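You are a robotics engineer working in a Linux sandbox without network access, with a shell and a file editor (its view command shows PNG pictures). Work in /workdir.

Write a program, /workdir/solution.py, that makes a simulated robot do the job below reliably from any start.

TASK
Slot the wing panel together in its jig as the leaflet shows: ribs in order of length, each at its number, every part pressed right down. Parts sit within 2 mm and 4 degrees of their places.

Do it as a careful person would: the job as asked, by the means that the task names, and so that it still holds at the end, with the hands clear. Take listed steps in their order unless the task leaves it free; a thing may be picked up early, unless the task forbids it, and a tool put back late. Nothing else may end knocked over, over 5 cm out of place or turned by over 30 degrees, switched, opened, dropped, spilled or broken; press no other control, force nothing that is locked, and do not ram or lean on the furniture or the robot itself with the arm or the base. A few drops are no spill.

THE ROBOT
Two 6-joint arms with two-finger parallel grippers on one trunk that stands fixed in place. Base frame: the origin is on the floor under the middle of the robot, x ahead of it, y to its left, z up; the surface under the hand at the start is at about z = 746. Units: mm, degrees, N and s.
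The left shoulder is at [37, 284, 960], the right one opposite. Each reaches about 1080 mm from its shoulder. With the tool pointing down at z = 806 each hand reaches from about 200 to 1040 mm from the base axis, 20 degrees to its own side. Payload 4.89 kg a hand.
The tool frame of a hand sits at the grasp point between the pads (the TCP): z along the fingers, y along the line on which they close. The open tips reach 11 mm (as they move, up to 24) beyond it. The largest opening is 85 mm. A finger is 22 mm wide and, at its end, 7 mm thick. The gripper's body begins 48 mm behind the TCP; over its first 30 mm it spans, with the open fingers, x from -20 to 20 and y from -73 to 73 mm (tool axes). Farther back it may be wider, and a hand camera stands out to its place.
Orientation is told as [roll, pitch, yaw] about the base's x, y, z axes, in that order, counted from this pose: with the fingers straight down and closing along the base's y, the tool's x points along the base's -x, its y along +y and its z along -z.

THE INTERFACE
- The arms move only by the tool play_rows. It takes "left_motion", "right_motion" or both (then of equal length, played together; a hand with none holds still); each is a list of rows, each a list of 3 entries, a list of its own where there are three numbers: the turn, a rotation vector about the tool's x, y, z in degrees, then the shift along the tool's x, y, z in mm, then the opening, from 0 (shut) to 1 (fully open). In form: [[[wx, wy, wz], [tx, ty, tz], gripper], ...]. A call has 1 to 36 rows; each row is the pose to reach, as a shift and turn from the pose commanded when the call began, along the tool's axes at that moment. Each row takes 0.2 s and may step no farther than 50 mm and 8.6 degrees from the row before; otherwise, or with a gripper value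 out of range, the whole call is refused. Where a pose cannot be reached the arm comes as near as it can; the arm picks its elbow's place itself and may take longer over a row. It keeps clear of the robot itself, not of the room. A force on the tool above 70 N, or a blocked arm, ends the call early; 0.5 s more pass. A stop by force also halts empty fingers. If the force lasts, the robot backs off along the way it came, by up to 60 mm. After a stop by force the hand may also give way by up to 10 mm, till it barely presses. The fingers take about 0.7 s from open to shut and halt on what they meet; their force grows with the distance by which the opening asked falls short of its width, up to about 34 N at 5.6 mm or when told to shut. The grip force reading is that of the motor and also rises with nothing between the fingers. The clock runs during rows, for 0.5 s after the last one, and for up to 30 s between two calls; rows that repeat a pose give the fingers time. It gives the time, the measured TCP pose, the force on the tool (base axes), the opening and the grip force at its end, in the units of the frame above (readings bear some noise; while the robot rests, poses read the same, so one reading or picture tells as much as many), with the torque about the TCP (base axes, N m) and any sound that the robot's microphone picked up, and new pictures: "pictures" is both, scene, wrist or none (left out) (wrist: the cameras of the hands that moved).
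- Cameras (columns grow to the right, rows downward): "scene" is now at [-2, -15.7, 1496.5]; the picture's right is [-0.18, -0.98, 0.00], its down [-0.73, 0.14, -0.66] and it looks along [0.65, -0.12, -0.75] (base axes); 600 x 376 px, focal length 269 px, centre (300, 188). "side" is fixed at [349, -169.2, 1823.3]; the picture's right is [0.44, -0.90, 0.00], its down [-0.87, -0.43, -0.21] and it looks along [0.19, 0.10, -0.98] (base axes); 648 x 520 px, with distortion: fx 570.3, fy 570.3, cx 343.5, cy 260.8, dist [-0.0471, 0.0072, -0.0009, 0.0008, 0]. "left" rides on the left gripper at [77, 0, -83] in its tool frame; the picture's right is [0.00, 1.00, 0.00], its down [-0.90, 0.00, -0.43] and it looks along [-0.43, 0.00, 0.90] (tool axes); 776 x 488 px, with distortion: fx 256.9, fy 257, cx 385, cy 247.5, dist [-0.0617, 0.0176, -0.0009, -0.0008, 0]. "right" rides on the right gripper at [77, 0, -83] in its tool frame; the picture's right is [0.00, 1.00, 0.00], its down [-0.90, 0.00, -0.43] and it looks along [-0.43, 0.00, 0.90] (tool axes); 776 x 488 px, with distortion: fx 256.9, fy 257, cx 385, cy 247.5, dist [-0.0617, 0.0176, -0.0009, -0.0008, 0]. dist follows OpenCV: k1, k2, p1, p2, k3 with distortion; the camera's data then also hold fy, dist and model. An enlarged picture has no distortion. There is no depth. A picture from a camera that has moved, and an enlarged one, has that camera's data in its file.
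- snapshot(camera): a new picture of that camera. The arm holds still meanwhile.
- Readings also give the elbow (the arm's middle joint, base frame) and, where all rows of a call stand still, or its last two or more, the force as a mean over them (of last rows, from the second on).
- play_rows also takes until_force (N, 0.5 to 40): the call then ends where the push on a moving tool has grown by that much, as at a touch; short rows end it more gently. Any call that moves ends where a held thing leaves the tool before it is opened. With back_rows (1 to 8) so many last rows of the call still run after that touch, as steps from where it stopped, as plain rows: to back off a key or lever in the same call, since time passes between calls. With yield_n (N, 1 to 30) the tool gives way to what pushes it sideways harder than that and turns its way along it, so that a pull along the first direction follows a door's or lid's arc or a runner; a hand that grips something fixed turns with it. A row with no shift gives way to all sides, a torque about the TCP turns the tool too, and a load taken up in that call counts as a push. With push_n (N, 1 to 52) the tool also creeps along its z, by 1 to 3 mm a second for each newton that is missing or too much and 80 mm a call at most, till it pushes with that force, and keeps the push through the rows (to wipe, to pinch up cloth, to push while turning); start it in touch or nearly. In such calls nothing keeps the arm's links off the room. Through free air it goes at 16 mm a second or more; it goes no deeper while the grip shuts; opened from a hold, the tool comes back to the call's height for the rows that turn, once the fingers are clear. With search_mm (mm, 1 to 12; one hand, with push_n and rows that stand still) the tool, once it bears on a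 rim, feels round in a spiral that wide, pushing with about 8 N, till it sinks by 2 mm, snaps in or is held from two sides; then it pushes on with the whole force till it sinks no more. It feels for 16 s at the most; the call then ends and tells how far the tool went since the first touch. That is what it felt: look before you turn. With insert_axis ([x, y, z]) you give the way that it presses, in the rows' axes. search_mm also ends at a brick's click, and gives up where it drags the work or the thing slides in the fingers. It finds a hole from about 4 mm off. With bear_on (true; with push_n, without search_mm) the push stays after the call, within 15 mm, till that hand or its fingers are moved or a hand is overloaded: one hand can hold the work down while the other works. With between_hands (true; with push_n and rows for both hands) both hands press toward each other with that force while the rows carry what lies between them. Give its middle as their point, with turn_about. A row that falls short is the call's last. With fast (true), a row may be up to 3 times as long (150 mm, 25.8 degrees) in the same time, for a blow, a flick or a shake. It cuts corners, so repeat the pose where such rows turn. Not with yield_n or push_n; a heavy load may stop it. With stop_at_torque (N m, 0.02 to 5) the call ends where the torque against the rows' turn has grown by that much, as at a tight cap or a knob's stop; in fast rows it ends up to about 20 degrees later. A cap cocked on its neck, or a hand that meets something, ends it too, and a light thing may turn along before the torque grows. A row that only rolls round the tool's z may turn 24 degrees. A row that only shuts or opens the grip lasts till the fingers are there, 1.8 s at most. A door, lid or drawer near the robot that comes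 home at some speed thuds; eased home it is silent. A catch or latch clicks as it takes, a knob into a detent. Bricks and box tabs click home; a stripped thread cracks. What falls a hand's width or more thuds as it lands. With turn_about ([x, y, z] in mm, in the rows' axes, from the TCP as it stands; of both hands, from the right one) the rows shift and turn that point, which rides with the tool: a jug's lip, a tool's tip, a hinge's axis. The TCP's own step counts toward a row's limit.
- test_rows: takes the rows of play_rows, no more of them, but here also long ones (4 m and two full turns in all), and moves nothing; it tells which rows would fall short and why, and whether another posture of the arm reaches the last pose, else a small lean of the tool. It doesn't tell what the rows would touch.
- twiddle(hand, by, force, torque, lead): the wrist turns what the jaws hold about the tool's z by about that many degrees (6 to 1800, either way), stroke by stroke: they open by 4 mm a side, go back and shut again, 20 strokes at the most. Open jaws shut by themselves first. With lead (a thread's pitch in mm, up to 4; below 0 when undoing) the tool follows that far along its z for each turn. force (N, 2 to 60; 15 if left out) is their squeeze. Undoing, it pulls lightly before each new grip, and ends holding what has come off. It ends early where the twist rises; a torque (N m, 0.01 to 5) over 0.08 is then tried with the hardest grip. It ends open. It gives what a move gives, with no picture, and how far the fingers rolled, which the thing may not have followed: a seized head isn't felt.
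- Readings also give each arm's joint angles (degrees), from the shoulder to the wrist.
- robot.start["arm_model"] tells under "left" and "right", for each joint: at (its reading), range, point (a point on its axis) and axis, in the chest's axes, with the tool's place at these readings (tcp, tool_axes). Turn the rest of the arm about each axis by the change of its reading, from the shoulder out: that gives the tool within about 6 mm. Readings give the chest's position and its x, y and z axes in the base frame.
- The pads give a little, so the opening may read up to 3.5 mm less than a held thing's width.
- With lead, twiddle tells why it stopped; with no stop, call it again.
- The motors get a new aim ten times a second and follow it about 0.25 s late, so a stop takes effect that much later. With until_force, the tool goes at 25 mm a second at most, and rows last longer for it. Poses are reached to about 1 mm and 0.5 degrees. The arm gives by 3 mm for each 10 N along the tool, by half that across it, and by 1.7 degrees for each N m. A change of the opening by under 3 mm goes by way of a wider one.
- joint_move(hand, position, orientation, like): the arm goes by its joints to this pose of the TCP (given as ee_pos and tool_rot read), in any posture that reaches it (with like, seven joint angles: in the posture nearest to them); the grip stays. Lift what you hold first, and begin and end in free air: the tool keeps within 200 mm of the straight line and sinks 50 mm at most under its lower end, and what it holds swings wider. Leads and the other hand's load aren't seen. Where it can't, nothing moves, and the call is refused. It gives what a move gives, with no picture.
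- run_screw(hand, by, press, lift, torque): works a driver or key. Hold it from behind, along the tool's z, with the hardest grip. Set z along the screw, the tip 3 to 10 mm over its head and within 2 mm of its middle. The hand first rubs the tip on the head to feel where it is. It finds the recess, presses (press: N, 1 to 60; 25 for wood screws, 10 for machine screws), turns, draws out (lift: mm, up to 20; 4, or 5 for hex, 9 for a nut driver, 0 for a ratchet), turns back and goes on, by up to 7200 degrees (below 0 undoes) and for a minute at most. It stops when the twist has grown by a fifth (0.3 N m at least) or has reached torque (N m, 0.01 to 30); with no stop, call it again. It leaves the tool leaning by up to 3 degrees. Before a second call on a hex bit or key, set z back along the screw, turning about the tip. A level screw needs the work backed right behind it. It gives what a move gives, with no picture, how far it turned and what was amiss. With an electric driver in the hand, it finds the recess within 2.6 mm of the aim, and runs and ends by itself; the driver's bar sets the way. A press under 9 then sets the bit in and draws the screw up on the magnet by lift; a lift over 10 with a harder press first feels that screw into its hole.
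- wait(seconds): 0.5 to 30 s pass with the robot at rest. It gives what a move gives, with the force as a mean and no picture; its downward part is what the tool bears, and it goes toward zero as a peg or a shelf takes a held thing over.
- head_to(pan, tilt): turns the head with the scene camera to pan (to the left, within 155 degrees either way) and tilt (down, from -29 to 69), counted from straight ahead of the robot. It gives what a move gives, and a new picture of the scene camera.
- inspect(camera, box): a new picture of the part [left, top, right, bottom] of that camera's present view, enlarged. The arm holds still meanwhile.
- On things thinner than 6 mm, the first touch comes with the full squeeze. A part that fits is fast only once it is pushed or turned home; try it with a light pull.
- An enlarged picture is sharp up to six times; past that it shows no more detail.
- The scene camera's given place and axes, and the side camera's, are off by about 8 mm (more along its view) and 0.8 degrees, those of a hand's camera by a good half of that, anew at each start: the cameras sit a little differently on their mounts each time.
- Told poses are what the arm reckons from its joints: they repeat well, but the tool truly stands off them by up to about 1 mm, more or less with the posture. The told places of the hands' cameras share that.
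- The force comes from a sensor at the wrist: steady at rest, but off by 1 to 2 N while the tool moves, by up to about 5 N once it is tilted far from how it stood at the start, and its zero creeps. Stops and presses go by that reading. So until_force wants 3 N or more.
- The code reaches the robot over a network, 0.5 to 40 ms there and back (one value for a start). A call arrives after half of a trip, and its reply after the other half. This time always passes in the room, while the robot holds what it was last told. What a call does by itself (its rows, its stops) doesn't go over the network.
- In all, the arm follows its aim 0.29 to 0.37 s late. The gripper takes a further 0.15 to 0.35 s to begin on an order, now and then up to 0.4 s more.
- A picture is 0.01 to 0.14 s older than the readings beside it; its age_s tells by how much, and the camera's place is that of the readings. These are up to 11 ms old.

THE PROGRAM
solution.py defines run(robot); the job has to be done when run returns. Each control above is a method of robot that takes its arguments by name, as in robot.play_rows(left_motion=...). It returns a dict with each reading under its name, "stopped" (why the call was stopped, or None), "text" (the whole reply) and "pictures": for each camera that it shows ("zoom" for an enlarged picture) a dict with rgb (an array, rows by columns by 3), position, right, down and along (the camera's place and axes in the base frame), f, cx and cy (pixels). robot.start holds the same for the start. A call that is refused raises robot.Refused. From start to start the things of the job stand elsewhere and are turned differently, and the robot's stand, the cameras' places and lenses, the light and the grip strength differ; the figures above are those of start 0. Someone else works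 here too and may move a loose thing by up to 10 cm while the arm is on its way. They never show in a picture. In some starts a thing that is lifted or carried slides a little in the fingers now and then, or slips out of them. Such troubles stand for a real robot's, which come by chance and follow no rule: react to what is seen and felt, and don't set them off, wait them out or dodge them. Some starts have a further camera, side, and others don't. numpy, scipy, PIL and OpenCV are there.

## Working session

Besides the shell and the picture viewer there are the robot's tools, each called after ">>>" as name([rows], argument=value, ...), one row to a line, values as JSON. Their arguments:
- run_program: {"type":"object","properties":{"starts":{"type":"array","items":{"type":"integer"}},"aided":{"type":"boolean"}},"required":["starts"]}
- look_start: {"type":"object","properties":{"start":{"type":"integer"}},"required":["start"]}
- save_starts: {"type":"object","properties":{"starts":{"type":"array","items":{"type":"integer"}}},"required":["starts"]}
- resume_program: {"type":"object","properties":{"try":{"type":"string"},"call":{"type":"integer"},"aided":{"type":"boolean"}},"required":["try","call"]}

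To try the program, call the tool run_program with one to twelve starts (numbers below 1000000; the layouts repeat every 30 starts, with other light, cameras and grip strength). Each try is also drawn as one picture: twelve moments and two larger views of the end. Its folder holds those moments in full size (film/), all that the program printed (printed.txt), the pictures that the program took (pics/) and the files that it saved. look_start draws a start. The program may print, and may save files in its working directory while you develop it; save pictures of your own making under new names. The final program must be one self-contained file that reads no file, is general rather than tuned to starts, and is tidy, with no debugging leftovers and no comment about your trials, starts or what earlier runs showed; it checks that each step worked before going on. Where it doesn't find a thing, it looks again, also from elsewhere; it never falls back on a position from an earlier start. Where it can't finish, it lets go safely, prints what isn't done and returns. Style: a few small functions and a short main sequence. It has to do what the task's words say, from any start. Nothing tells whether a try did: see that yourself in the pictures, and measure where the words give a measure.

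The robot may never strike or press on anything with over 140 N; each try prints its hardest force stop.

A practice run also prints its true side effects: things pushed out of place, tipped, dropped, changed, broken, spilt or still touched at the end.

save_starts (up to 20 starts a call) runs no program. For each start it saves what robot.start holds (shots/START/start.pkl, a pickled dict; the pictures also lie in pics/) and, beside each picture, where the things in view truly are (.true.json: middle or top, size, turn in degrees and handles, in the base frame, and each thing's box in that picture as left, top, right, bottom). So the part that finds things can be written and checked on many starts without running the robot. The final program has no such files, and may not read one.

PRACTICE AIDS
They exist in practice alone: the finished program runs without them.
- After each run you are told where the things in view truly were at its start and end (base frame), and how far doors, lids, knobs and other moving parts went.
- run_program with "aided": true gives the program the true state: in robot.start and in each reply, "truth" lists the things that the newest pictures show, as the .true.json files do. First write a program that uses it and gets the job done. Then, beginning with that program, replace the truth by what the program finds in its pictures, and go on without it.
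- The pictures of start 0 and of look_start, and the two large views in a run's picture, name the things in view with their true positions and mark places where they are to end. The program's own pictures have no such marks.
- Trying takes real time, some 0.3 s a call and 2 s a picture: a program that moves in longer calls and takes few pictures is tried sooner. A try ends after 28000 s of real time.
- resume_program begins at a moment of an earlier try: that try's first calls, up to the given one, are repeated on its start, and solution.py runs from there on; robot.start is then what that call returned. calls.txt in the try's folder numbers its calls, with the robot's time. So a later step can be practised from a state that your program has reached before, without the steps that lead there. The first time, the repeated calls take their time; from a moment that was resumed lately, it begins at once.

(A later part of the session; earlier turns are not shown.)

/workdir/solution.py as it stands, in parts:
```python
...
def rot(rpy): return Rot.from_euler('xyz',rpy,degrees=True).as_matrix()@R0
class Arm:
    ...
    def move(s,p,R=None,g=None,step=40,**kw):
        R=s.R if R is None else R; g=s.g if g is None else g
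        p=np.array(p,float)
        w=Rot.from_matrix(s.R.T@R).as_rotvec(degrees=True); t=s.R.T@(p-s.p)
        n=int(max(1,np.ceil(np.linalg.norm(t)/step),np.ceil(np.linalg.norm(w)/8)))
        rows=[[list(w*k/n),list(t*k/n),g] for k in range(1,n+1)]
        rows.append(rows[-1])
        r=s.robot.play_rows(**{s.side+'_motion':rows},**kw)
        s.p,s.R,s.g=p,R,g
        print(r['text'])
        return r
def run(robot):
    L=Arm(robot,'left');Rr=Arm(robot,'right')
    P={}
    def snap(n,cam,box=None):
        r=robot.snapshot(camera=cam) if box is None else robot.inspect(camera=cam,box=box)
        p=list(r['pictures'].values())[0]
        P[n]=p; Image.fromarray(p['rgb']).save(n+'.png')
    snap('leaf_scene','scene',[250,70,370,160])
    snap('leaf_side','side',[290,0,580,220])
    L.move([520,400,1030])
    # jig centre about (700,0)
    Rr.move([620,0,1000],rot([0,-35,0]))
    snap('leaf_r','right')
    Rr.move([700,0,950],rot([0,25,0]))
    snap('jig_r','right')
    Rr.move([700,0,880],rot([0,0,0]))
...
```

>>> run_program(starts=[2], aided=true)

```text
start 2: the program ran to its end; ended at 29 s after 23 calls; force stops 0; side effects: none; picture: runs/003_start2/film.png
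truly, at the start (base frame, mm): wing rib middle [659.0, 463.0, 766.0], turned -90.0 degrees; wing rib middle [641.0, 436.0, 764.0], turned -90.0 degrees; wing rib middle [672.0, 409.0, 767.0], turned -90.0 degrees; wing rib middle [650.0, 382.0, 765.0], turned -90.0 degrees; wing rib middle [636.0, 355.0, 763.0], turned -90.0 degrees; wing rib middle [663.0, 328.0, 766.0], turned -90.0 degrees; wing rib middle [645.0, 301.0, 764.0], turned -90.0 degrees; wing rib middle [668.0, 274.0, 767.0], turned -90.0 degrees; wing rib middle [654.0, 247.0, 765.0], turned -90.0 degrees; main spar middle [710.0, -212.0, 761.0], turned 0.0 degrees; rear spar middle [710.0, -243.0, 758.0], turned 0.0 degrees; top spar middle [710.0, -274.0, 762.0], turned 0.0 degrees; leading edge strip middle [710.0, -307.0, 758.0], turned 0.0 degrees; trailing edge strip middle [710.0, -346.0, 756.0], turned 0.0 degrees; leaflet middle [949.0, 91.0, 873.0], turned -87.0 degrees; yellow video lead middle [636.0, 569.0, 743.0]
truly, at the end (base frame, mm): wing rib middle [659.0, 463.0, 766.0], turned -90.0 degrees; wing rib middle [641.0, 436.0, 764.0], turned -90.0 degrees; wing rib middle [672.0, 409.0, 767.0], turned -90.0 degrees; wing rib middle [650.0, 382.0, 765.0], turned -90.0 degrees; wing rib middle [636.0, 355.0, 763.0], turned -90.0 degrees; wing rib middle [663.0, 328.0, 766.0], turned -90.0 degrees; wing rib middle [645.0, 301.0, 764.0], turned -90.0 degrees; wing rib middle [668.0, 274.0, 767.0], turned -90.0 degrees; wing rib middle [654.0, 247.0, 765.0], turned -90.0 degrees; main spar middle [710.0, -212.0, 761.0], turned 0.0 degrees; rear spar middle [710.0, -243.0, 758.0], turned 0.0 degrees; top spar middle [710.0, -274.0, 762.0], turned 0.0 degrees; leading edge strip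 middle [710.0, -307.0, 758.0], turned 0.0 degrees; trailing edge strip middle [710.0, -346.0, 756.0], turned 0.0 degrees; yellow video plug middle [729.0, 545.0, 746.0], turned -90.0 degrees; yellow video lead middle [636.0, 569.0, 743.0]
1335.1]
right joints allow a turn about the tool's z of: [260.0, -80.0]
chest position: [-0.0, 0.0, 959.9]
chest axes: [[1.0, 0.0, 0.0], [0.0, 1.0, 0.0], [0.0, 0.0, 1.0]]
head pan, tilt: [7.0, 49.0]
t: 23.0
left_ee_pos: [519.6, 400.1, 1030.1]
left_tool_rot: [0.0, 0.0, 0.0]
left_ft_force: [0.7, -0.5, 0.3]
left_wrist_torque: [0.07, 0.1, 0.0]
left_opening: 85.0
left_grasp_force: 0.1
left_joint angles: [-14.5, -4.8, 0.0, 111.3, 106.5, 90.0, -14.5]
left_elbow: [26.9, 404.1, 1383.0]
right_ee_pos: [700.3, -199.6, 840.2]
right_tool_rot: [-0.1, 0.0, 89.8]
right_ft_force: [-0.1, -0.3, 0.5]
right_wrist_torque: [0.05, 0.0, 0.0]
right_opening: 85.0
right_grasp_force: 0.1
right_joint angles: [7.6, 34.9, 0.0, 90.3, 125.3, 90.0, -82.2]
right_elbow: [299.9, -380.9, 1308.0]
right joints allow a turn about the tool's z of: [250.0, -90.0]
chest position: [-0.0, 0.0, 959.9]
chest axes: [[1.0, 0.0001, 0.0], [-0.0001, 1.0, 0.0], [0.0, 0.0, 1.0]]
head pan, tilt: [7.0, 49.0]
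t: 25.4
left_ee_pos: [649.1, 350.2, 880.0]
left_tool_rot: [0.0, 0.1, -0.1]
left_ft_force: [-0.4, -0.4, 0.8]
left_wrist_torque: [0.06, -0.04, 0.0]
left_opening: 85.0
left_grasp_force: 0.2
left_joint angles: [-6.3, 22.4, 0.0, 103.7, 126.0, 90.0, -6.4]
left_elbow: [222.1, 431.0, 1352.9]
right_ee_pos: [700.1, -200.1, 840.3]
right_tool_rot: [-0.1, 0.0, 89.8]
right_ft_force: [-0.1, -0.4, -0.1]
right_wrist_torque: [0.06, 0.0, 0.0]
right_opening: 85.0
right_grasp_force: 0.1
right_joint angles: [7.5, 34.9, 0.0, 90.4, 125.4, 90.0, -82.3]
right_elbow: [300.0, -381.1, 1309.0]
left joints allow a turn about the tool's z of: [160.0, -180.0]
chest position: [-0.0, 0.0, 959.9]
chest axes: [[1.0, -0.0001, 0.0001], [0.0001, 1.0, 0.0], [-0.0001, 0.0, 1.0]]
head pan, tilt: [7.0, 49.0]
t: 28.9
left_ee_pos: [649.5, 279.9, 850.1]
left_tool_rot: [0.0, 0.0, 90.2]
left_ft_force: [-0.3, -0.7, 0.4]
left_wrist_torque: [0.1, -0.05, -0.01]
left_opening: 85.0
left_grasp_force: 0.0
left_joint angles: [0.6, 26.3, 0.0, 103.1, 129.4, 90.0, 90.8]
left_elbow: [247.9, 411.0, 1341.1]
right_ee_pos: [700.1, -199.8, 840.3]
right_tool_rot: [-0.1, 0.0, 89.8]
right_ft_force: [0.0, -0.2, 0.0]
right_wrist_torque: [0.02, 0.0, 0.0]
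right_opening: 85.0
right_grasp_force: 0.1
right_joint angles: [7.5, 34.9, 0.0, 90.4, 125.3, 90.0, -82.3]
right_elbow: [300.0, -381.1, 1309.0]
left joints allow a turn about the tool's z of: [260.0, -80.0]
chest position: [-0.0, 0.0, 959.9]
chest axes: [[1.0, 0.0, 0.0], [0.0, 1.0, 0.0], [0.0, 0.0, 1.0]]
head pan, tilt: [7.0, 49.0]
```

>>> look_start(start=27)

```text
t: 0.0
left_ee_pos: [626.3, 335.3, 1067.3]
left_tool_rot: [0.0, 0.0, 0.0]
left_ft_force: [0.0, 0.0, 0.0]
left_wrist_torque: [0.0, 0.0, 0.0]
left_opening: 85.2
left_grasp_force: 0.1
left_joint angles: [-5.0, 9.6, 0.0, 90.7, 100.3, 90.0, -5.0]
left_elbow: [131.0, 418.9, 1379.1]
right_ee_pos: [572.5, -169.8, 1003.1]
right_tool_rot: [0.0, 0.0, 0.0]
right_ft_force: [0.0, 0.0, 0.0]
right_wrist_torque: [0.0, 0.0, 0.0]
right_opening: 85.2
right_grasp_force: 0.0
right_joint angles: [12.4, 11.5, 0.0, 98.0, 109.6, 90.0, 12.4]
right_elbow: [141.1, -394.9, 1376.0]
chest position: [0.0, 0.1, 960.1]
chest axes: [[1.0, -0.0004, 0.0], [0.0004, 1.0, 0.0], [0.0, 0.0, 1.0]]
head pan, tilt: [-4.4, 49.4]
pictures: runs/004_start27/pics/000_scene.png, runs/004_start27/pics/000_right.png, runs/004_start27/pics/000_left.png, runs/004_start27/pics/000_side.png
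```

```bash
cd /workdir; ls -R runs/003_start2 | head -80; cat runs/003_start2/calls.txt | cut -c1-200
```

```text
runs/003_start2:
P.pkl
calls.txt
film
film.png
jig_r.png
jig_r2.png
jig_r3.png
jig_r4.png
leaf_r.png
leaf_scene.png
leaf_side.png
pics
printed.txt
rack_r.png
rack_r2.png
rack_r3.png
ribs_l.png
ribs_l2.png
solution.py

runs/003_start2/film:
00_0s.png
01_0s.png
02_7s.png
03_7s.png
04_14s.png
05_14s.png
06_21s.png
07_21s.png
08_29s.png
09_29s.png
10_29s.png
11_29s.png

runs/003_start2/pics:
000_left.json
000_left.png
000_right.json
000_right.png
000_scene.json
000_scene.png
000_side.json
000_side.png
001_zoom.json
001_zoom.png
002_zoom.json
002_zoom.png
005_right.json
005_right.png
008_right.json
008_right.png
010_right.json
010_right.png
012_right.json
012_right.png
015_right.json
015_right.png
017_right.json
017_right.png
020_right.json
020_right.png
022_right.json
022_right.png
024_left.json
024_left.png
027_left.json
027_left.png
1 0.1 s inspect
2 0.3 s inspect
3 2.0 s play_rows
4 3.8 s play_rows
5 3.9 s snapshot
6 6.6 s play_rows
7 6.6 s snapshot
8 8.6 s play_rows
9 8.6 s snapshot
10 10.3 s play_rows
11 10.4 s snapshot
12 13.5 s play_rows
13 13.6 s snapshot
14 16.9 s play_rows
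15 16.9 s snapshot
16 21.2 s play_rows
17 21.3 s snapshot
18 23.0 s play_rows
19 23.1 s snapshot
20 25.4 s play_rows
21 25.4 s snapshot
22 28.9 s play_rows
23 29.0 s snapshot
```

View /workdir/runs/003_start2/film.png

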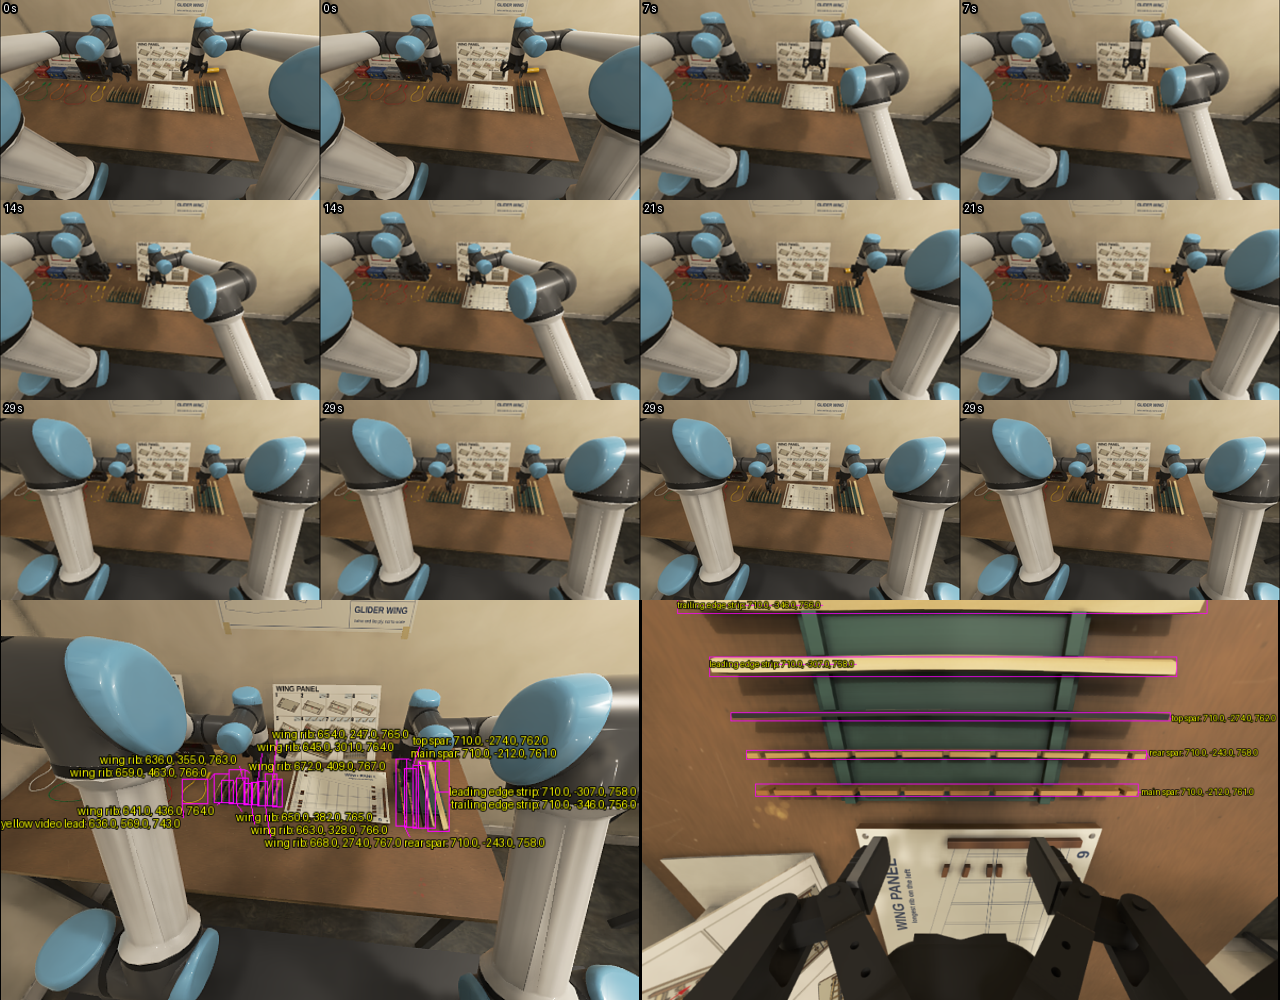

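View /workdir/runs/003_start2/leaf_r.png

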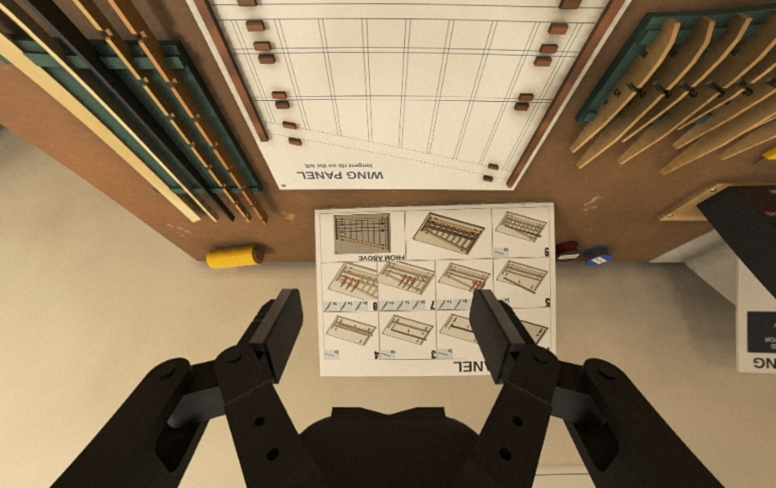

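View /workdir/runs/003_start2/leaf_side.png

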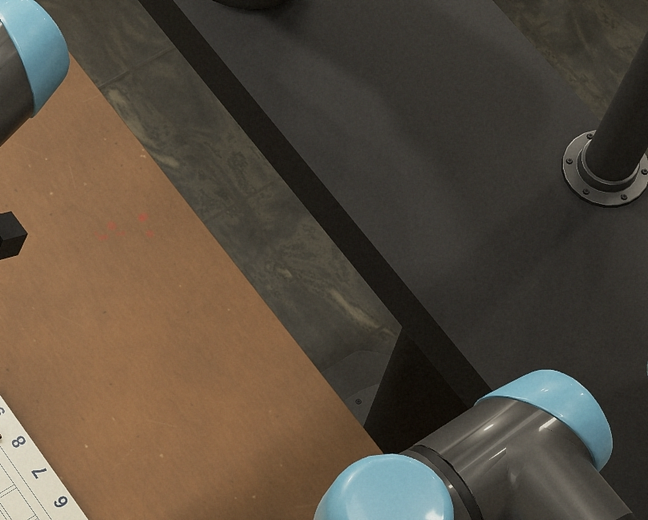

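View /workdir/runs/003_start2/jig_r.png

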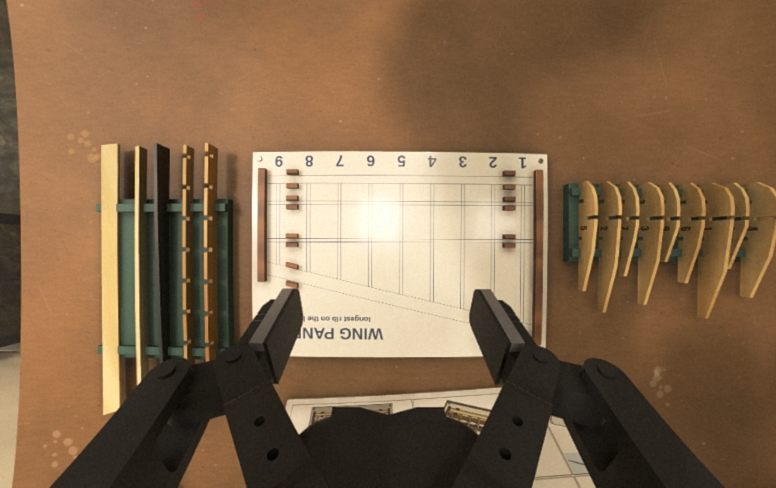

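View /workdir/runs/003_start2/jig_r2.png

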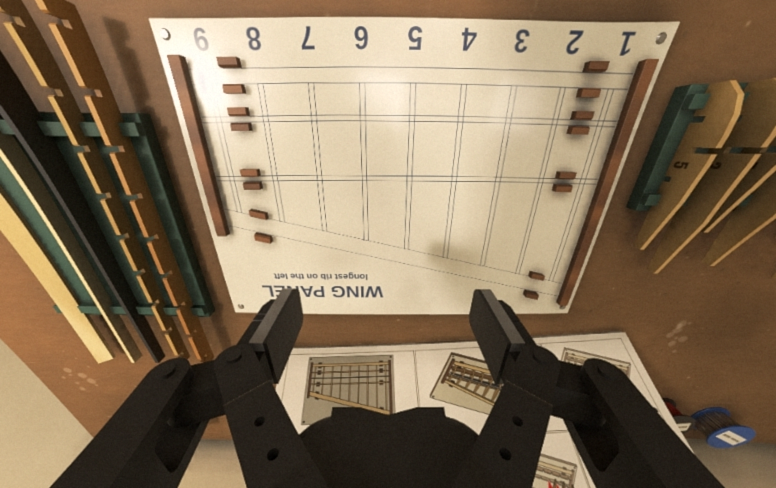

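View /workdir/runs/003_start2/jig_r3.png

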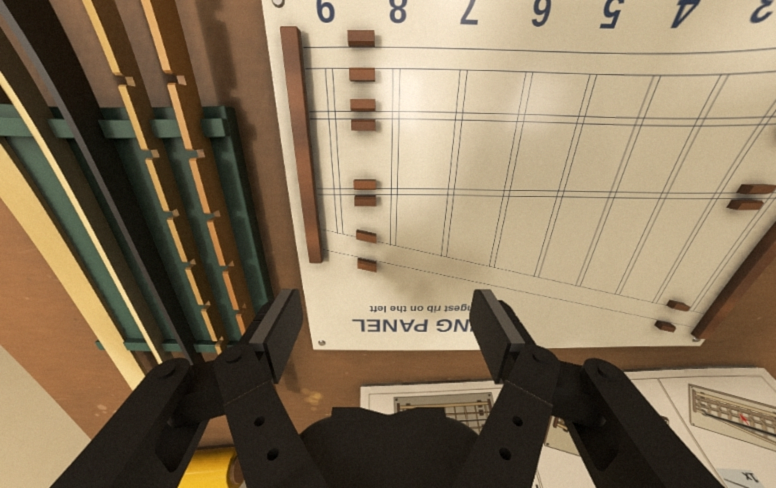

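View /workdir/runs/003_start2/ribs_l2.png

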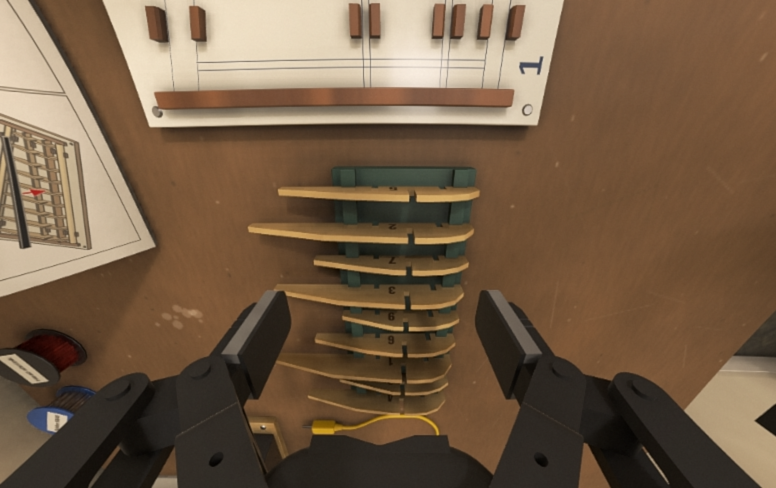

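```bash
cd /workdir; python3 - <<'EOF'
s=open('solution.py').read()
i=s.index("    snap('leaf_scene'")
s=s[:i].replace("        print(r['text'])\n","        print(r['stopped'],r[s.side+'_ee_pos'],r[s.side+'_tool_rot'])\n")+'''
    def zoom(n,cam,pts,m=0):
        p=robot.snapshot(camera=cam)['pictures'][cam]
        d=np.array(pts,float)-p['position']
        x=d@p['right']/(d@p['along']);y=d@p['down']/(d@p['along'])
        r2=x*x+y*y;k=1+p['dist'][0]*r2+p['dist'][1]*r2*r2
        u=x*k*p['f']+p['cx'];v=y*k*p['f']+p['cy']
        snap(n,cam,[int(max(0,u.min()-m)),int(max(0,v.min()-m)),int(min(775,u.max()+m)),int(min(487,v.max()+m))])
    L.move([520,400,1030])
    Rr.move([720,60,1000],rot([0,-55,0]))
    snap('leaf_r','right')
    snap('leaf_a','right',[230,20,420,150])
    snap('leaf_b','right',[400,20,590,150])
    snap('leaf_c','right',[230,120,420,250])
    snap('leaf_d','right',[400,120,590,250])
    Rr.move([620,-100,1000],rot([0,0,0]))
    Rr.move([700,-100,900],rot([0,0,-90]))
    Rr.move([710,-100,800],rot([-35,0,0])@np.eye(3) @ np.eye(3) if False else Rot.from_euler('z',-90,degrees=True).as_matrix()@rot([0,-35,0]))
    snap('spar_side','right')
    snap('spar_side_a','right',[180,30,400,170])
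    snap('spar_side_b','right',[380,30,600,170])
    Rr.move([700,0,900],rot([0,0,0]))
    Rr.move([650,140,790],Rot.from_euler('z',90,degrees=True).as_matrix()@rot([0,-35,0]))
    snap('rib_side','right')
    snap('rib_side_a','right',[280,60,500,200])
    pickle.dump(P,open('P.pkl','wb'))
'''
open('solution.py','w').write(s)
EOF
```

```text
(no output)
```

>>> run_program(starts=[2], aided=true)

```text
start 2: the program ran to its end; ended at 20 s after 17 calls; force stops 0; side effects: none; picture: runs/005_start2/film.png
truly, at the start (base frame, mm): wing rib middle [659.0, 463.0, 766.0], turned -90.0 degrees; wing rib middle [641.0, 436.0, 764.0], turned -90.0 degrees; wing rib middle [672.0, 409.0, 767.0], turned -90.0 degrees; wing rib middle [650.0, 382.0, 765.0], turned -90.0 degrees; wing rib middle [636.0, 355.0, 763.0], turned -90.0 degrees; wing rib middle [663.0, 328.0, 766.0], turned -90.0 degrees; wing rib middle [645.0, 301.0, 764.0], turned -90.0 degrees; wing rib middle [668.0, 274.0, 767.0], turned -90.0 degrees; wing rib middle [654.0, 247.0, 765.0], turned -90.0 degrees; main spar middle [710.0, -212.0, 761.0], turned 0.0 degrees; rear spar middle [710.0, -243.0, 758.0], turned 0.0 degrees; top spar middle [710.0, -274.0, 762.0], turned 0.0 degrees; leading edge strip middle [710.0, -307.0, 758.0], turned 0.0 degrees; trailing edge strip middle [710.0, -346.0, 756.0], turned 0.0 degrees; leaflet middle [949.0, 91.0, 873.0], turned -87.0 degrees; yellow video lead middle [636.0, 569.0, 743.0]
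truly, at the end (base frame, mm): wing rib middle [659.0, 463.0, 766.0], turned -90.0 degrees; wing rib middle [641.0, 436.0, 764.0], turned -90.0 degrees; wing rib middle [672.0, 409.0, 767.0], turned -90.0 degrees; wing rib middle [650.0, 382.0, 765.0], turned -90.0 degrees; wing rib middle [636.0, 355.0, 763.0], turned -90.0 degrees; wing rib middle [663.0, 328.0, 766.0], turned -90.0 degrees; wing rib middle [645.0, 301.0, 764.0], turned -90.0 degrees; wing rib middle [668.0, 274.0, 767.0], turned -90.0 degrees; wing rib middle [654.0, 247.0, 765.0], turned -90.0 degrees; main spar middle [710.0, -212.0, 761.0], turned 0.0 degrees; rear spar middle [710.0, -243.0, 758.0], turned 0.0 degrees; top spar middle [710.0, -274.0, 762.0], turned 0.0 degrees; leading edge strip middle [710.0, -307.0, 758.0], turned 0.0 degrees; trailing edge strip middle [710.0, -346.0, 756.0], turned 0.0 degrees; leaflet middle [949.0, 91.0, 873.0], turned -87.0 degrees; yellow video lead middle [636.0, 569.0, 743.0]
None [519.7, 399.9, 1030.1] [-0.1, 0.0, -0.1]
None [719.9, 60.0, 999.3] [0.0, -54.7, -0.2]
None [620.0, -99.5, 1000.4] [0.2, -0.3, -0.1]
None [700.4, -100.1, 899.9] [-0.2, 0.0, -89.9]
None [710.4, -99.5, 799.8] [0.1, -35.1, -89.8]
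None [700.4, -0.3, 899.5] [-0.2, -0.2, -0.1]
None [650.4, 140.2, 789.8] [-0.3, -35.0, 90.2]
```

View /workdir/runs/005_start2/leaf_r.png

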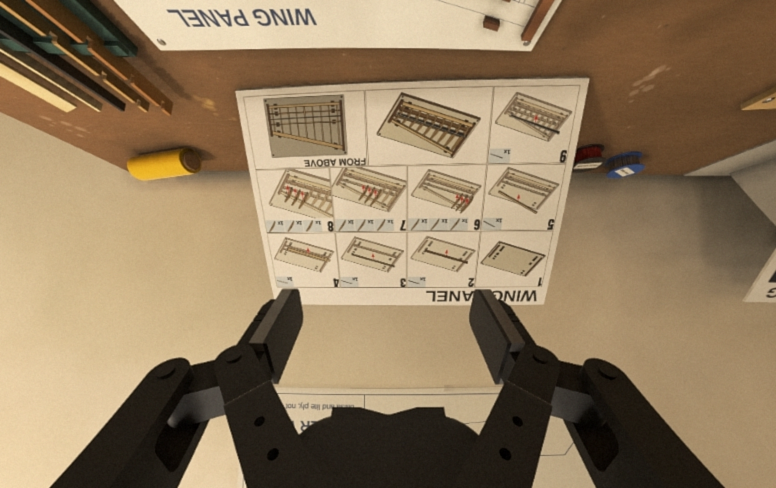

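```bash
cd /workdir/runs/005_start2; python3 -c "
from PIL import Image
ims=[Image.open(f'leaf_{c}.png').rotate(180) for c in 'dcba']
print([i.size for i in ims])
w,h=ims[0].size
M=Image.new('RGB',(2*w,2*h))
for j,i in enumerate(ims): M.paste(i,((j%2)*w,(j//2)*h))
M.save('leaf_m.png')
"
```

```text
[(776, 487), (776, 487), (776, 487), (776, 487)]
```

View /workdir/runs/005_start2/leaf_m.png

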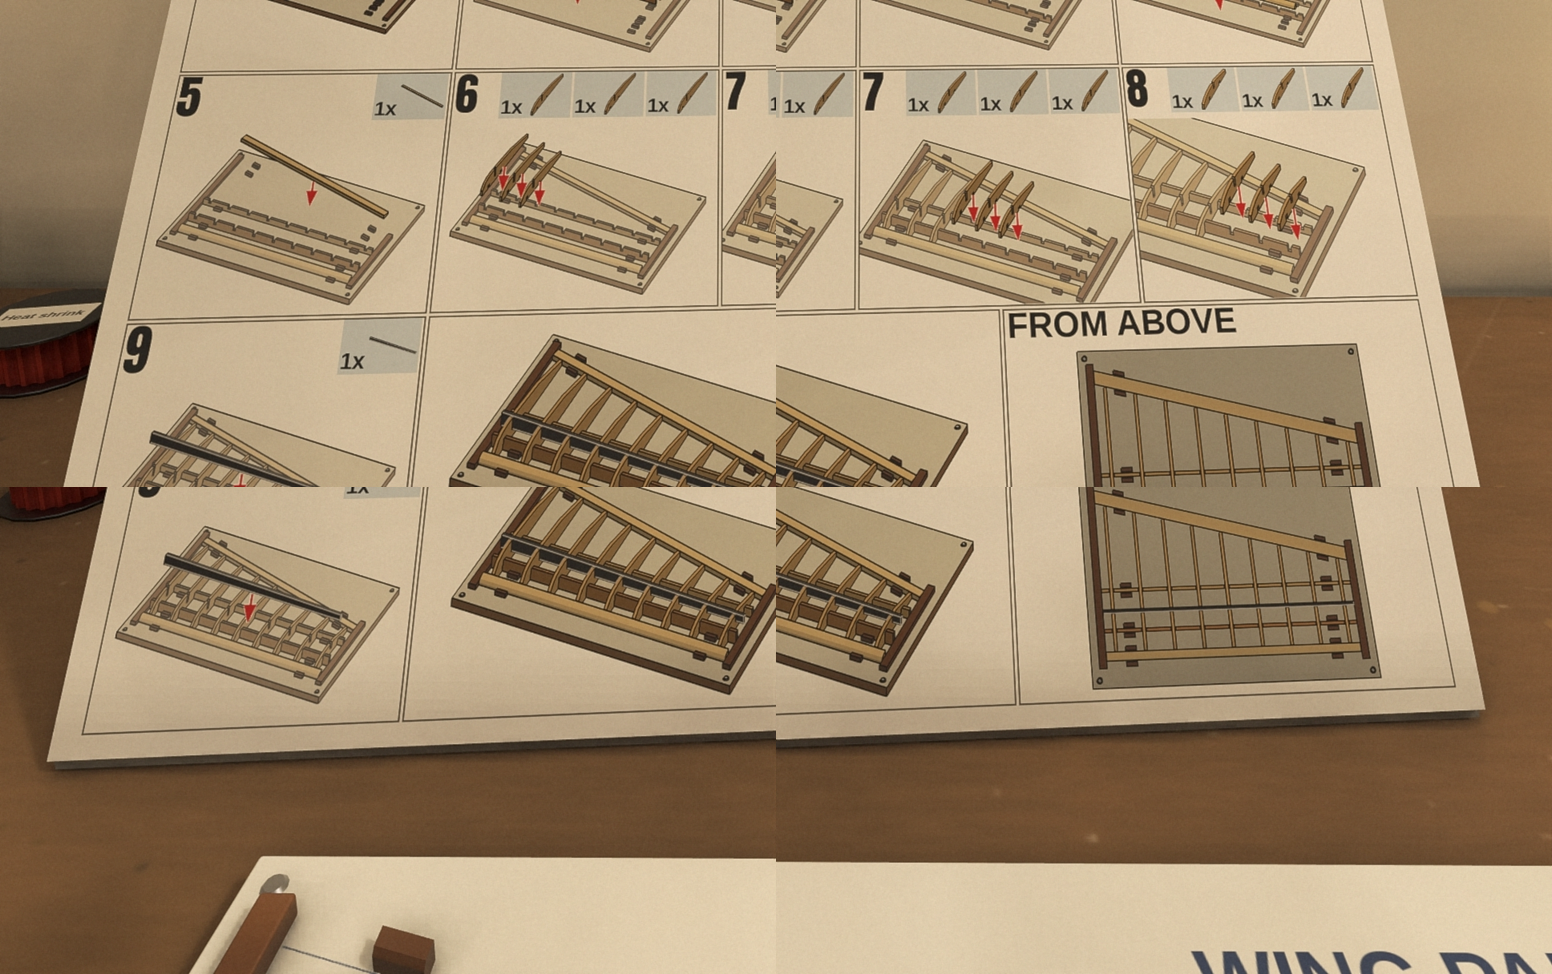

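View /workdir/runs/005_start2/spar_side.png

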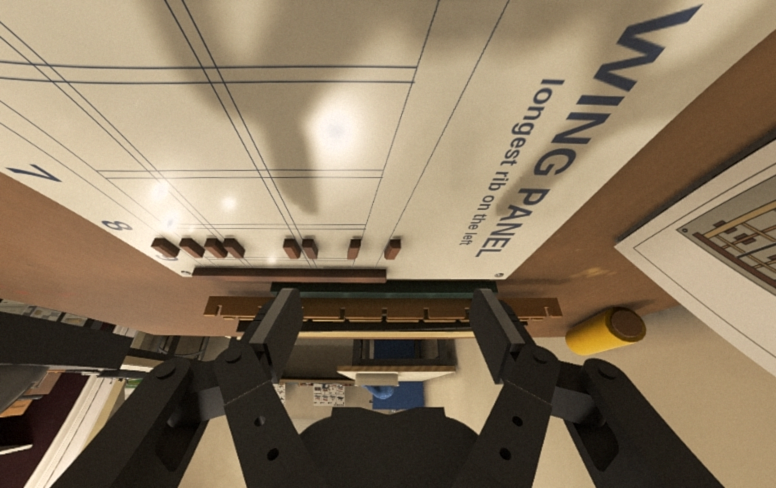

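View /workdir/runs/005_start2/rib_side_a.png

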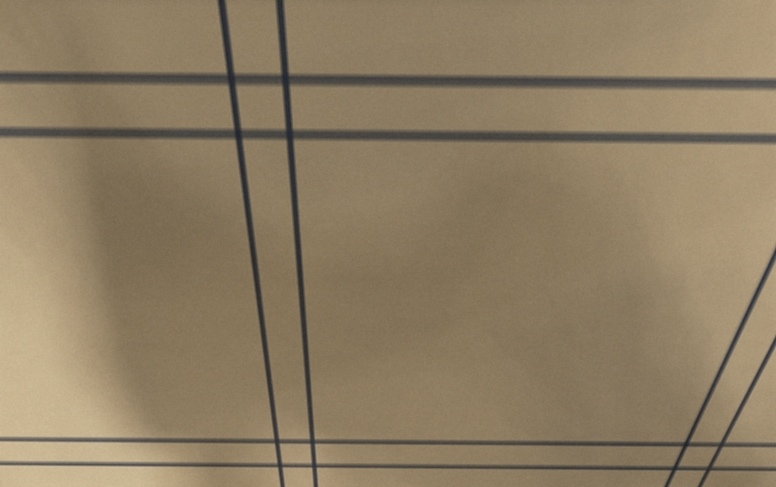

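```bash
cd /workdir; mkdir -p dev; cat > dev/explore_head.py <<'EOF'
import numpy as np, pickle
from scipy.spatial.transform import Rotation as Rot
from PIL import Image
R0=np.diag([-1.,1,-1])
def rot(rpy): return Rot.from_euler('xyz',rpy,degrees=True).as_matrix()@R0
class Arm:
    def __init__(s,robot,side):
        s.robot=robot;s.side=side
        s.p=np.array(robot.start[side+'_ee_pos']);s.R=rot(robot.start[side+'_tool_rot']);s.g=1.
    def move(s,p,R=None,g=None,step=40,**kw):
        R=s.R if R is None else R; g=s.g if g is None else g
        p=np.array(p,float)
        w=Rot.from_matrix(s.R.T@R).as_rotvec(degrees=True); t=s.R.T@(p-s.p)
        n=int(max(1,np.ceil(np.linalg.norm(t)/step),np.ceil(np.linalg.norm(w)/8)))
        rows=[[list(w*k/n),list(t*k/n),g] for k in range(1,n+1)]
        rows+= [rows[-1]]*2
        r=s.robot.play_rows(**{s.side+'_motion':rows},**kw)
        s.p,s.R,s.g=p,R,g
        print(r['stopped'],r[s.side+'_ee_pos'],r[s.side+'_tool_rot'])
        return r
    def pix(s,pts):
        c=s.p+s.R@[77,0,-83]
        d=(np.array(pts,float)-c)@s.R
        al=d@[-.4311,0,.9023]
        x=d[...,1]/al;y=d@[-.9023,0,-.4311]/al
        r2=x*x+y*y;k=1-.0617*r2+.0176*r2*r2
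        return x*k*257+385,y*k*257+247.5
P={}
def snap(robot,n,cam,box=None):
    r=robot.snapshot(camera=cam) if box is None else robot.inspect(camera=cam,box=box)
    p=list(r['pictures'].values())[0]
    p['tcp']=r.get(cam+'_ee_pos');p['rot']=r.get(cam+'_tool_rot');p['box']=box
    P[n]=p; Image.fromarray(p['rgb']).save(n+'.png')
    return r
def zoom(robot,n,arm,pt,z):
    u,v=arm.pix(pt);w=388/z;h=244/z
    u=np.clip(u,w,776-w);v=np.clip(v,h,488-h)
    return snap(robot,n,arm.side,[int(u-w),int(v-h),int(u+w),int(v+h)])
EOF
cat dev/explore_head.py > solution.py; cat >> solution.py <<'EOF'
def run(robot):
    L=Arm(robot,'left');Rr=Arm(robot,'right')
    print(robot.start['truth'])
    L.move([520,500,1030])
    Rr.move([720,60,1000],rot([0,-55,0]))
    snap(robot,'leaf_a','right',[260,205,420,305])
    snap(robot,'leaf_b','right',[400,205,560,305])
    Rr.move([620,-100,1000],rot([0,0,0]))
    Rr.move([710,-150,900],rot([0,0,-90]))
    Rr.move([710,-230,830],rot([0,-35,-90]))
    r=snap(robot,'spar_side','right')
    print(r.keys())
    for k,x in enumerate([600,710,820]): zoom(robot,f'spar_side{k}',Rr,[x,-215,765],3)
    Rr.move([700,0,900],rot([0,0,0]))
    Rr.move([650,265,830],rot([0,-35,90]))
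    snap(robot,'rib_side','right')
    zoom(robot,'rib_side1',Rr,[650,247,765],2.2)
    Rr.move([700,0,900],rot([0,0,0]))
    for k,(x,y) in enumerate([(660,-70),(660,120)]):
        Rr.move([x+60,y,860],rot([0,25,0]))
        snap(robot,f'jig{k}','right')
        for j,xx in enumerate([600,680,760]):
            zoom(robot,f'jig{k}_{j}',Rr,[xx,y+(-30 if k==0 else 30),755],3)
    pickle.dump(P,open('P.pkl','wb'))
EOF
```

```text
(no output)
```

>>> run_program(starts=[2], aided=true)

```text
start 2: the program ran to its end; ended at 31 s after 26 calls; force stops 0; side effects: none; picture: runs/006_start2/film.png
truly, at the start (base frame, mm): wing rib middle [659.0, 463.0, 766.0], turned -90.0 degrees; wing rib middle [641.0, 436.0, 764.0], turned -90.0 degrees; wing rib middle [672.0, 409.0, 767.0], turned -90.0 degrees; wing rib middle [650.0, 382.0, 765.0], turned -90.0 degrees; wing rib middle [636.0, 355.0, 763.0], turned -90.0 degrees; wing rib middle [663.0, 328.0, 766.0], turned -90.0 degrees; wing rib middle [645.0, 301.0, 764.0], turned -90.0 degrees; wing rib middle [668.0, 274.0, 767.0], turned -90.0 degrees; wing rib middle [654.0, 247.0, 765.0], turned -90.0 degrees; main spar middle [710.0, -212.0, 761.0], turned 0.0 degrees; rear spar middle [710.0, -243.0, 758.0], turned 0.0 degrees; top spar middle [710.0, -274.0, 762.0], turned 0.0 degrees; leading edge strip middle [710.0, -307.0, 758.0], turned 0.0 degrees; trailing edge strip middle [710.0, -346.0, 756.0], turned 0.0 degrees; leaflet middle [949.0, 91.0, 873.0], turned -87.0 degrees; yellow video lead middle [636.0, 569.0, 743.0]
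truly, at the end (base frame, mm): wing rib middle [659.0, 463.0, 766.0], turned -90.0 degrees; wing rib middle [641.0, 436.0, 764.0], turned -90.0 degrees; wing rib middle [672.0, 409.0, 767.0], turned -90.0 degrees; wing rib middle [650.0, 382.0, 765.0], turned -90.0 degrees; wing rib middle [636.0, 355.0, 763.0], turned -90.0 degrees; wing rib middle [663.0, 328.0, 766.0], turned -90.0 degrees; wing rib middle [645.0, 301.0, 764.0], turned -90.0 degrees; wing rib middle [668.0, 274.0, 767.0], turned -90.0 degrees; wing rib middle [654.0, 247.0, 765.0], turned -90.0 degrees; main spar middle [710.0, -212.0, 761.0], turned 0.0 degrees; rear spar middle [710.0, -243.0, 758.0], turned 0.0 degrees; top spar middle [710.0, -274.0, 762.0], turned 0.0 degrees; leading edge strip middle [710.0, -307.0, 758.0], turned 0.0 degrees; trailing edge strip middle [710.0, -346.0, 756.0], turned 0.0 degrees; leaflet middle [949.0, 91.0, 873.0], turned -87.0 degrees; yellow video lead middle [636.0, 569.0, 743.0]
wing rib', 'centre': [672.0, 409.0, 767.0], 'size': [4.0, 171.0, 30.0], 'yaw': -90.0, 'tilt': 0, 'foot_top_z': [752.0, 782.0]}, {'name': 'wing rib', 'centre': [650.0, 382.0, 765.0], 'size': [4.0, 126.0, 25.0], 'yaw': -90.0, 'tilt': 0, 'foot_top_z': [752.0, 777.0]}, {'name': 'wing rib', 'centre': [636.0, 355.0, 763.0], 'size': [4.0, 99.0, 22.0], 'yaw': -90.0, 'tilt': 0, 'foot_top_z': [752.0, 774.0]}, {'name': 'wing rib', 'centre': [663.0, 328.0, 766.0], 'size': [4.0, 153.0, 28.0], 'yaw': -90.0, 'tilt': 0, 'foot_top_z': [752.0, 780.0]}, {'name': 'wing rib', 'centre': [645.0, 301.0, 764.0], 'size': [4.0, 117.0, 24.0], 'yaw': -90.0, 'tilt': 0, 'foot_top_z': [752.0, 776.0]}, {'name': 'wing rib', 'centre': [668.0, 274.0, 767.0], 'size': [4.0, 162.0, 29.0], 'yaw': -90.0, 'tilt': 0, 'foot_top_z':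 [752.0, 781.0]}, {'name': 'wing rib', 'centre': [654.0, 247.0, 765.0], 'size': [4.0, 135.0, 26.0], 'yaw': -90.0, 'tilt': 0, 'foot_top_z': [752.0, 778.0]}, {'name': 'main spar', 'centre': [710.0, -212.0, 761.0], 'size': [330.0, 4.0, 18.0], 'yaw': 0.0, 'tilt': 0, 'foot_top_z': [752.0, 770.0]}, {'name': 'rear spar', 'centre': [710.0, -243.0, 758.0], 'size': [330.0, 4.0, 13.0], 'yaw': 0.0, 'tilt': 0, 'foot_top_z': [752.0, 765.0]}, {'name': 'top spar', 'centre': [710.0, -274.0, 762.0], 'size': [330.0, 4.0, 20.0], 'yaw': 0.0, 'tilt': 0, 'foot_top_z': [752.0, 772.0]}, {'name': 'leading edge strip', 'centre': [710.0, -307.0, 758.0], 'size': [330.0, 10.0, 12.0], 'yaw': 0.0, 'tilt': 0, 'foot_top_z': [752.0, 764.0]}, {'name': 'trailing edge strip', 'centre': [710.0, -346.0, 756.0], 'size': [343.0, 16.0, 8.0], 'yaw': 0.0, 'tilt': 0, 'foot_top_z': [752.0, 760.0]}, {'name': 'leaflet', 'centre': [949.0, 91.0, 873.0], 'size': [420.0, 193.0, 265.0], 'yaw': -87.0, 'tilt': 0, 'foot_top_z': [740.0, 1005.0]}, {'name': 'yellow video lead', 'centre': [636.0, 569.0, 743.0], 'corners': [[595.0, 538.0, 742.0], [705.0, 545.0, 746.0], [705.0, 595.0, 746.0], [590.0, 595.0, 742.0]], 'top_z': 746.0}]
None [519.3, 499.9, 1030.1] [0.0, 0.0, -0.1]
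None [720.2, 60.1, 999.8] [0.0, -54.8, -0.2]
None [620.2, -100.0, 1000.2] [0.0, -0.1, 0.0]
None [710.5, -149.4, 900.1] [-0.1, 0.1, -90.0]
None [709.9, -229.7, 830.2] [0.0, -34.9, -90.1]
dict_keys(['stopped', 'text', 'taken', 'truth', 'pictures'])
None [700.3, 0.8, 900.1] [0.0, -0.1, 0.0]
None [650.1, 265.2, 829.8] [-0.3, -35.2, 90.3]
None [700.0, 0.5, 899.9] [0.0, 0.1, -0.2]
None [719.8, -69.5, 859.6] [0.0, 24.7, -0.2]
None [718.1, 71.2, 859.2] [0.3, 24.7, 0.0]
```

```bash
cd /workdir; cat > dev/mont.py <<'EOF'
import sys
from PIL import Image
# mont.py out cols rot files...
out,cols,rot=sys.argv[1],int(sys.argv[2]),int(sys.argv[3])
ims=[Image.open(f).convert('RGB').rotate(rot) for f in sys.argv[4:]]
w=max(i.size[0] for i in ims);h=max(i.size[1] for i in ims)
M=Image.new('RGB',(cols*w,((len(ims)+cols-1)//cols)*h))
for j,i in enumerate(ims): M.paste(i,((j%cols)*w,(j//cols)*h))
M.save(out)
EOF
cd runs/006_start2; python3 ../../dev/mont.py m1.png 2 180 leaf_b.png leaf_a.png rib_side1.png spar_side.png;  python3 ../../dev/mont.py m2.png 2 180 spar_side0.png spar_side1.png spar_side2.png jig0.png;  python3 ../../dev/mont.py m3.png 2 0 jig0_0.png jig1_0.png jig0_1.png jig1_1.png jig0_2.png jig1_2.png
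```

```text
(no output)
```

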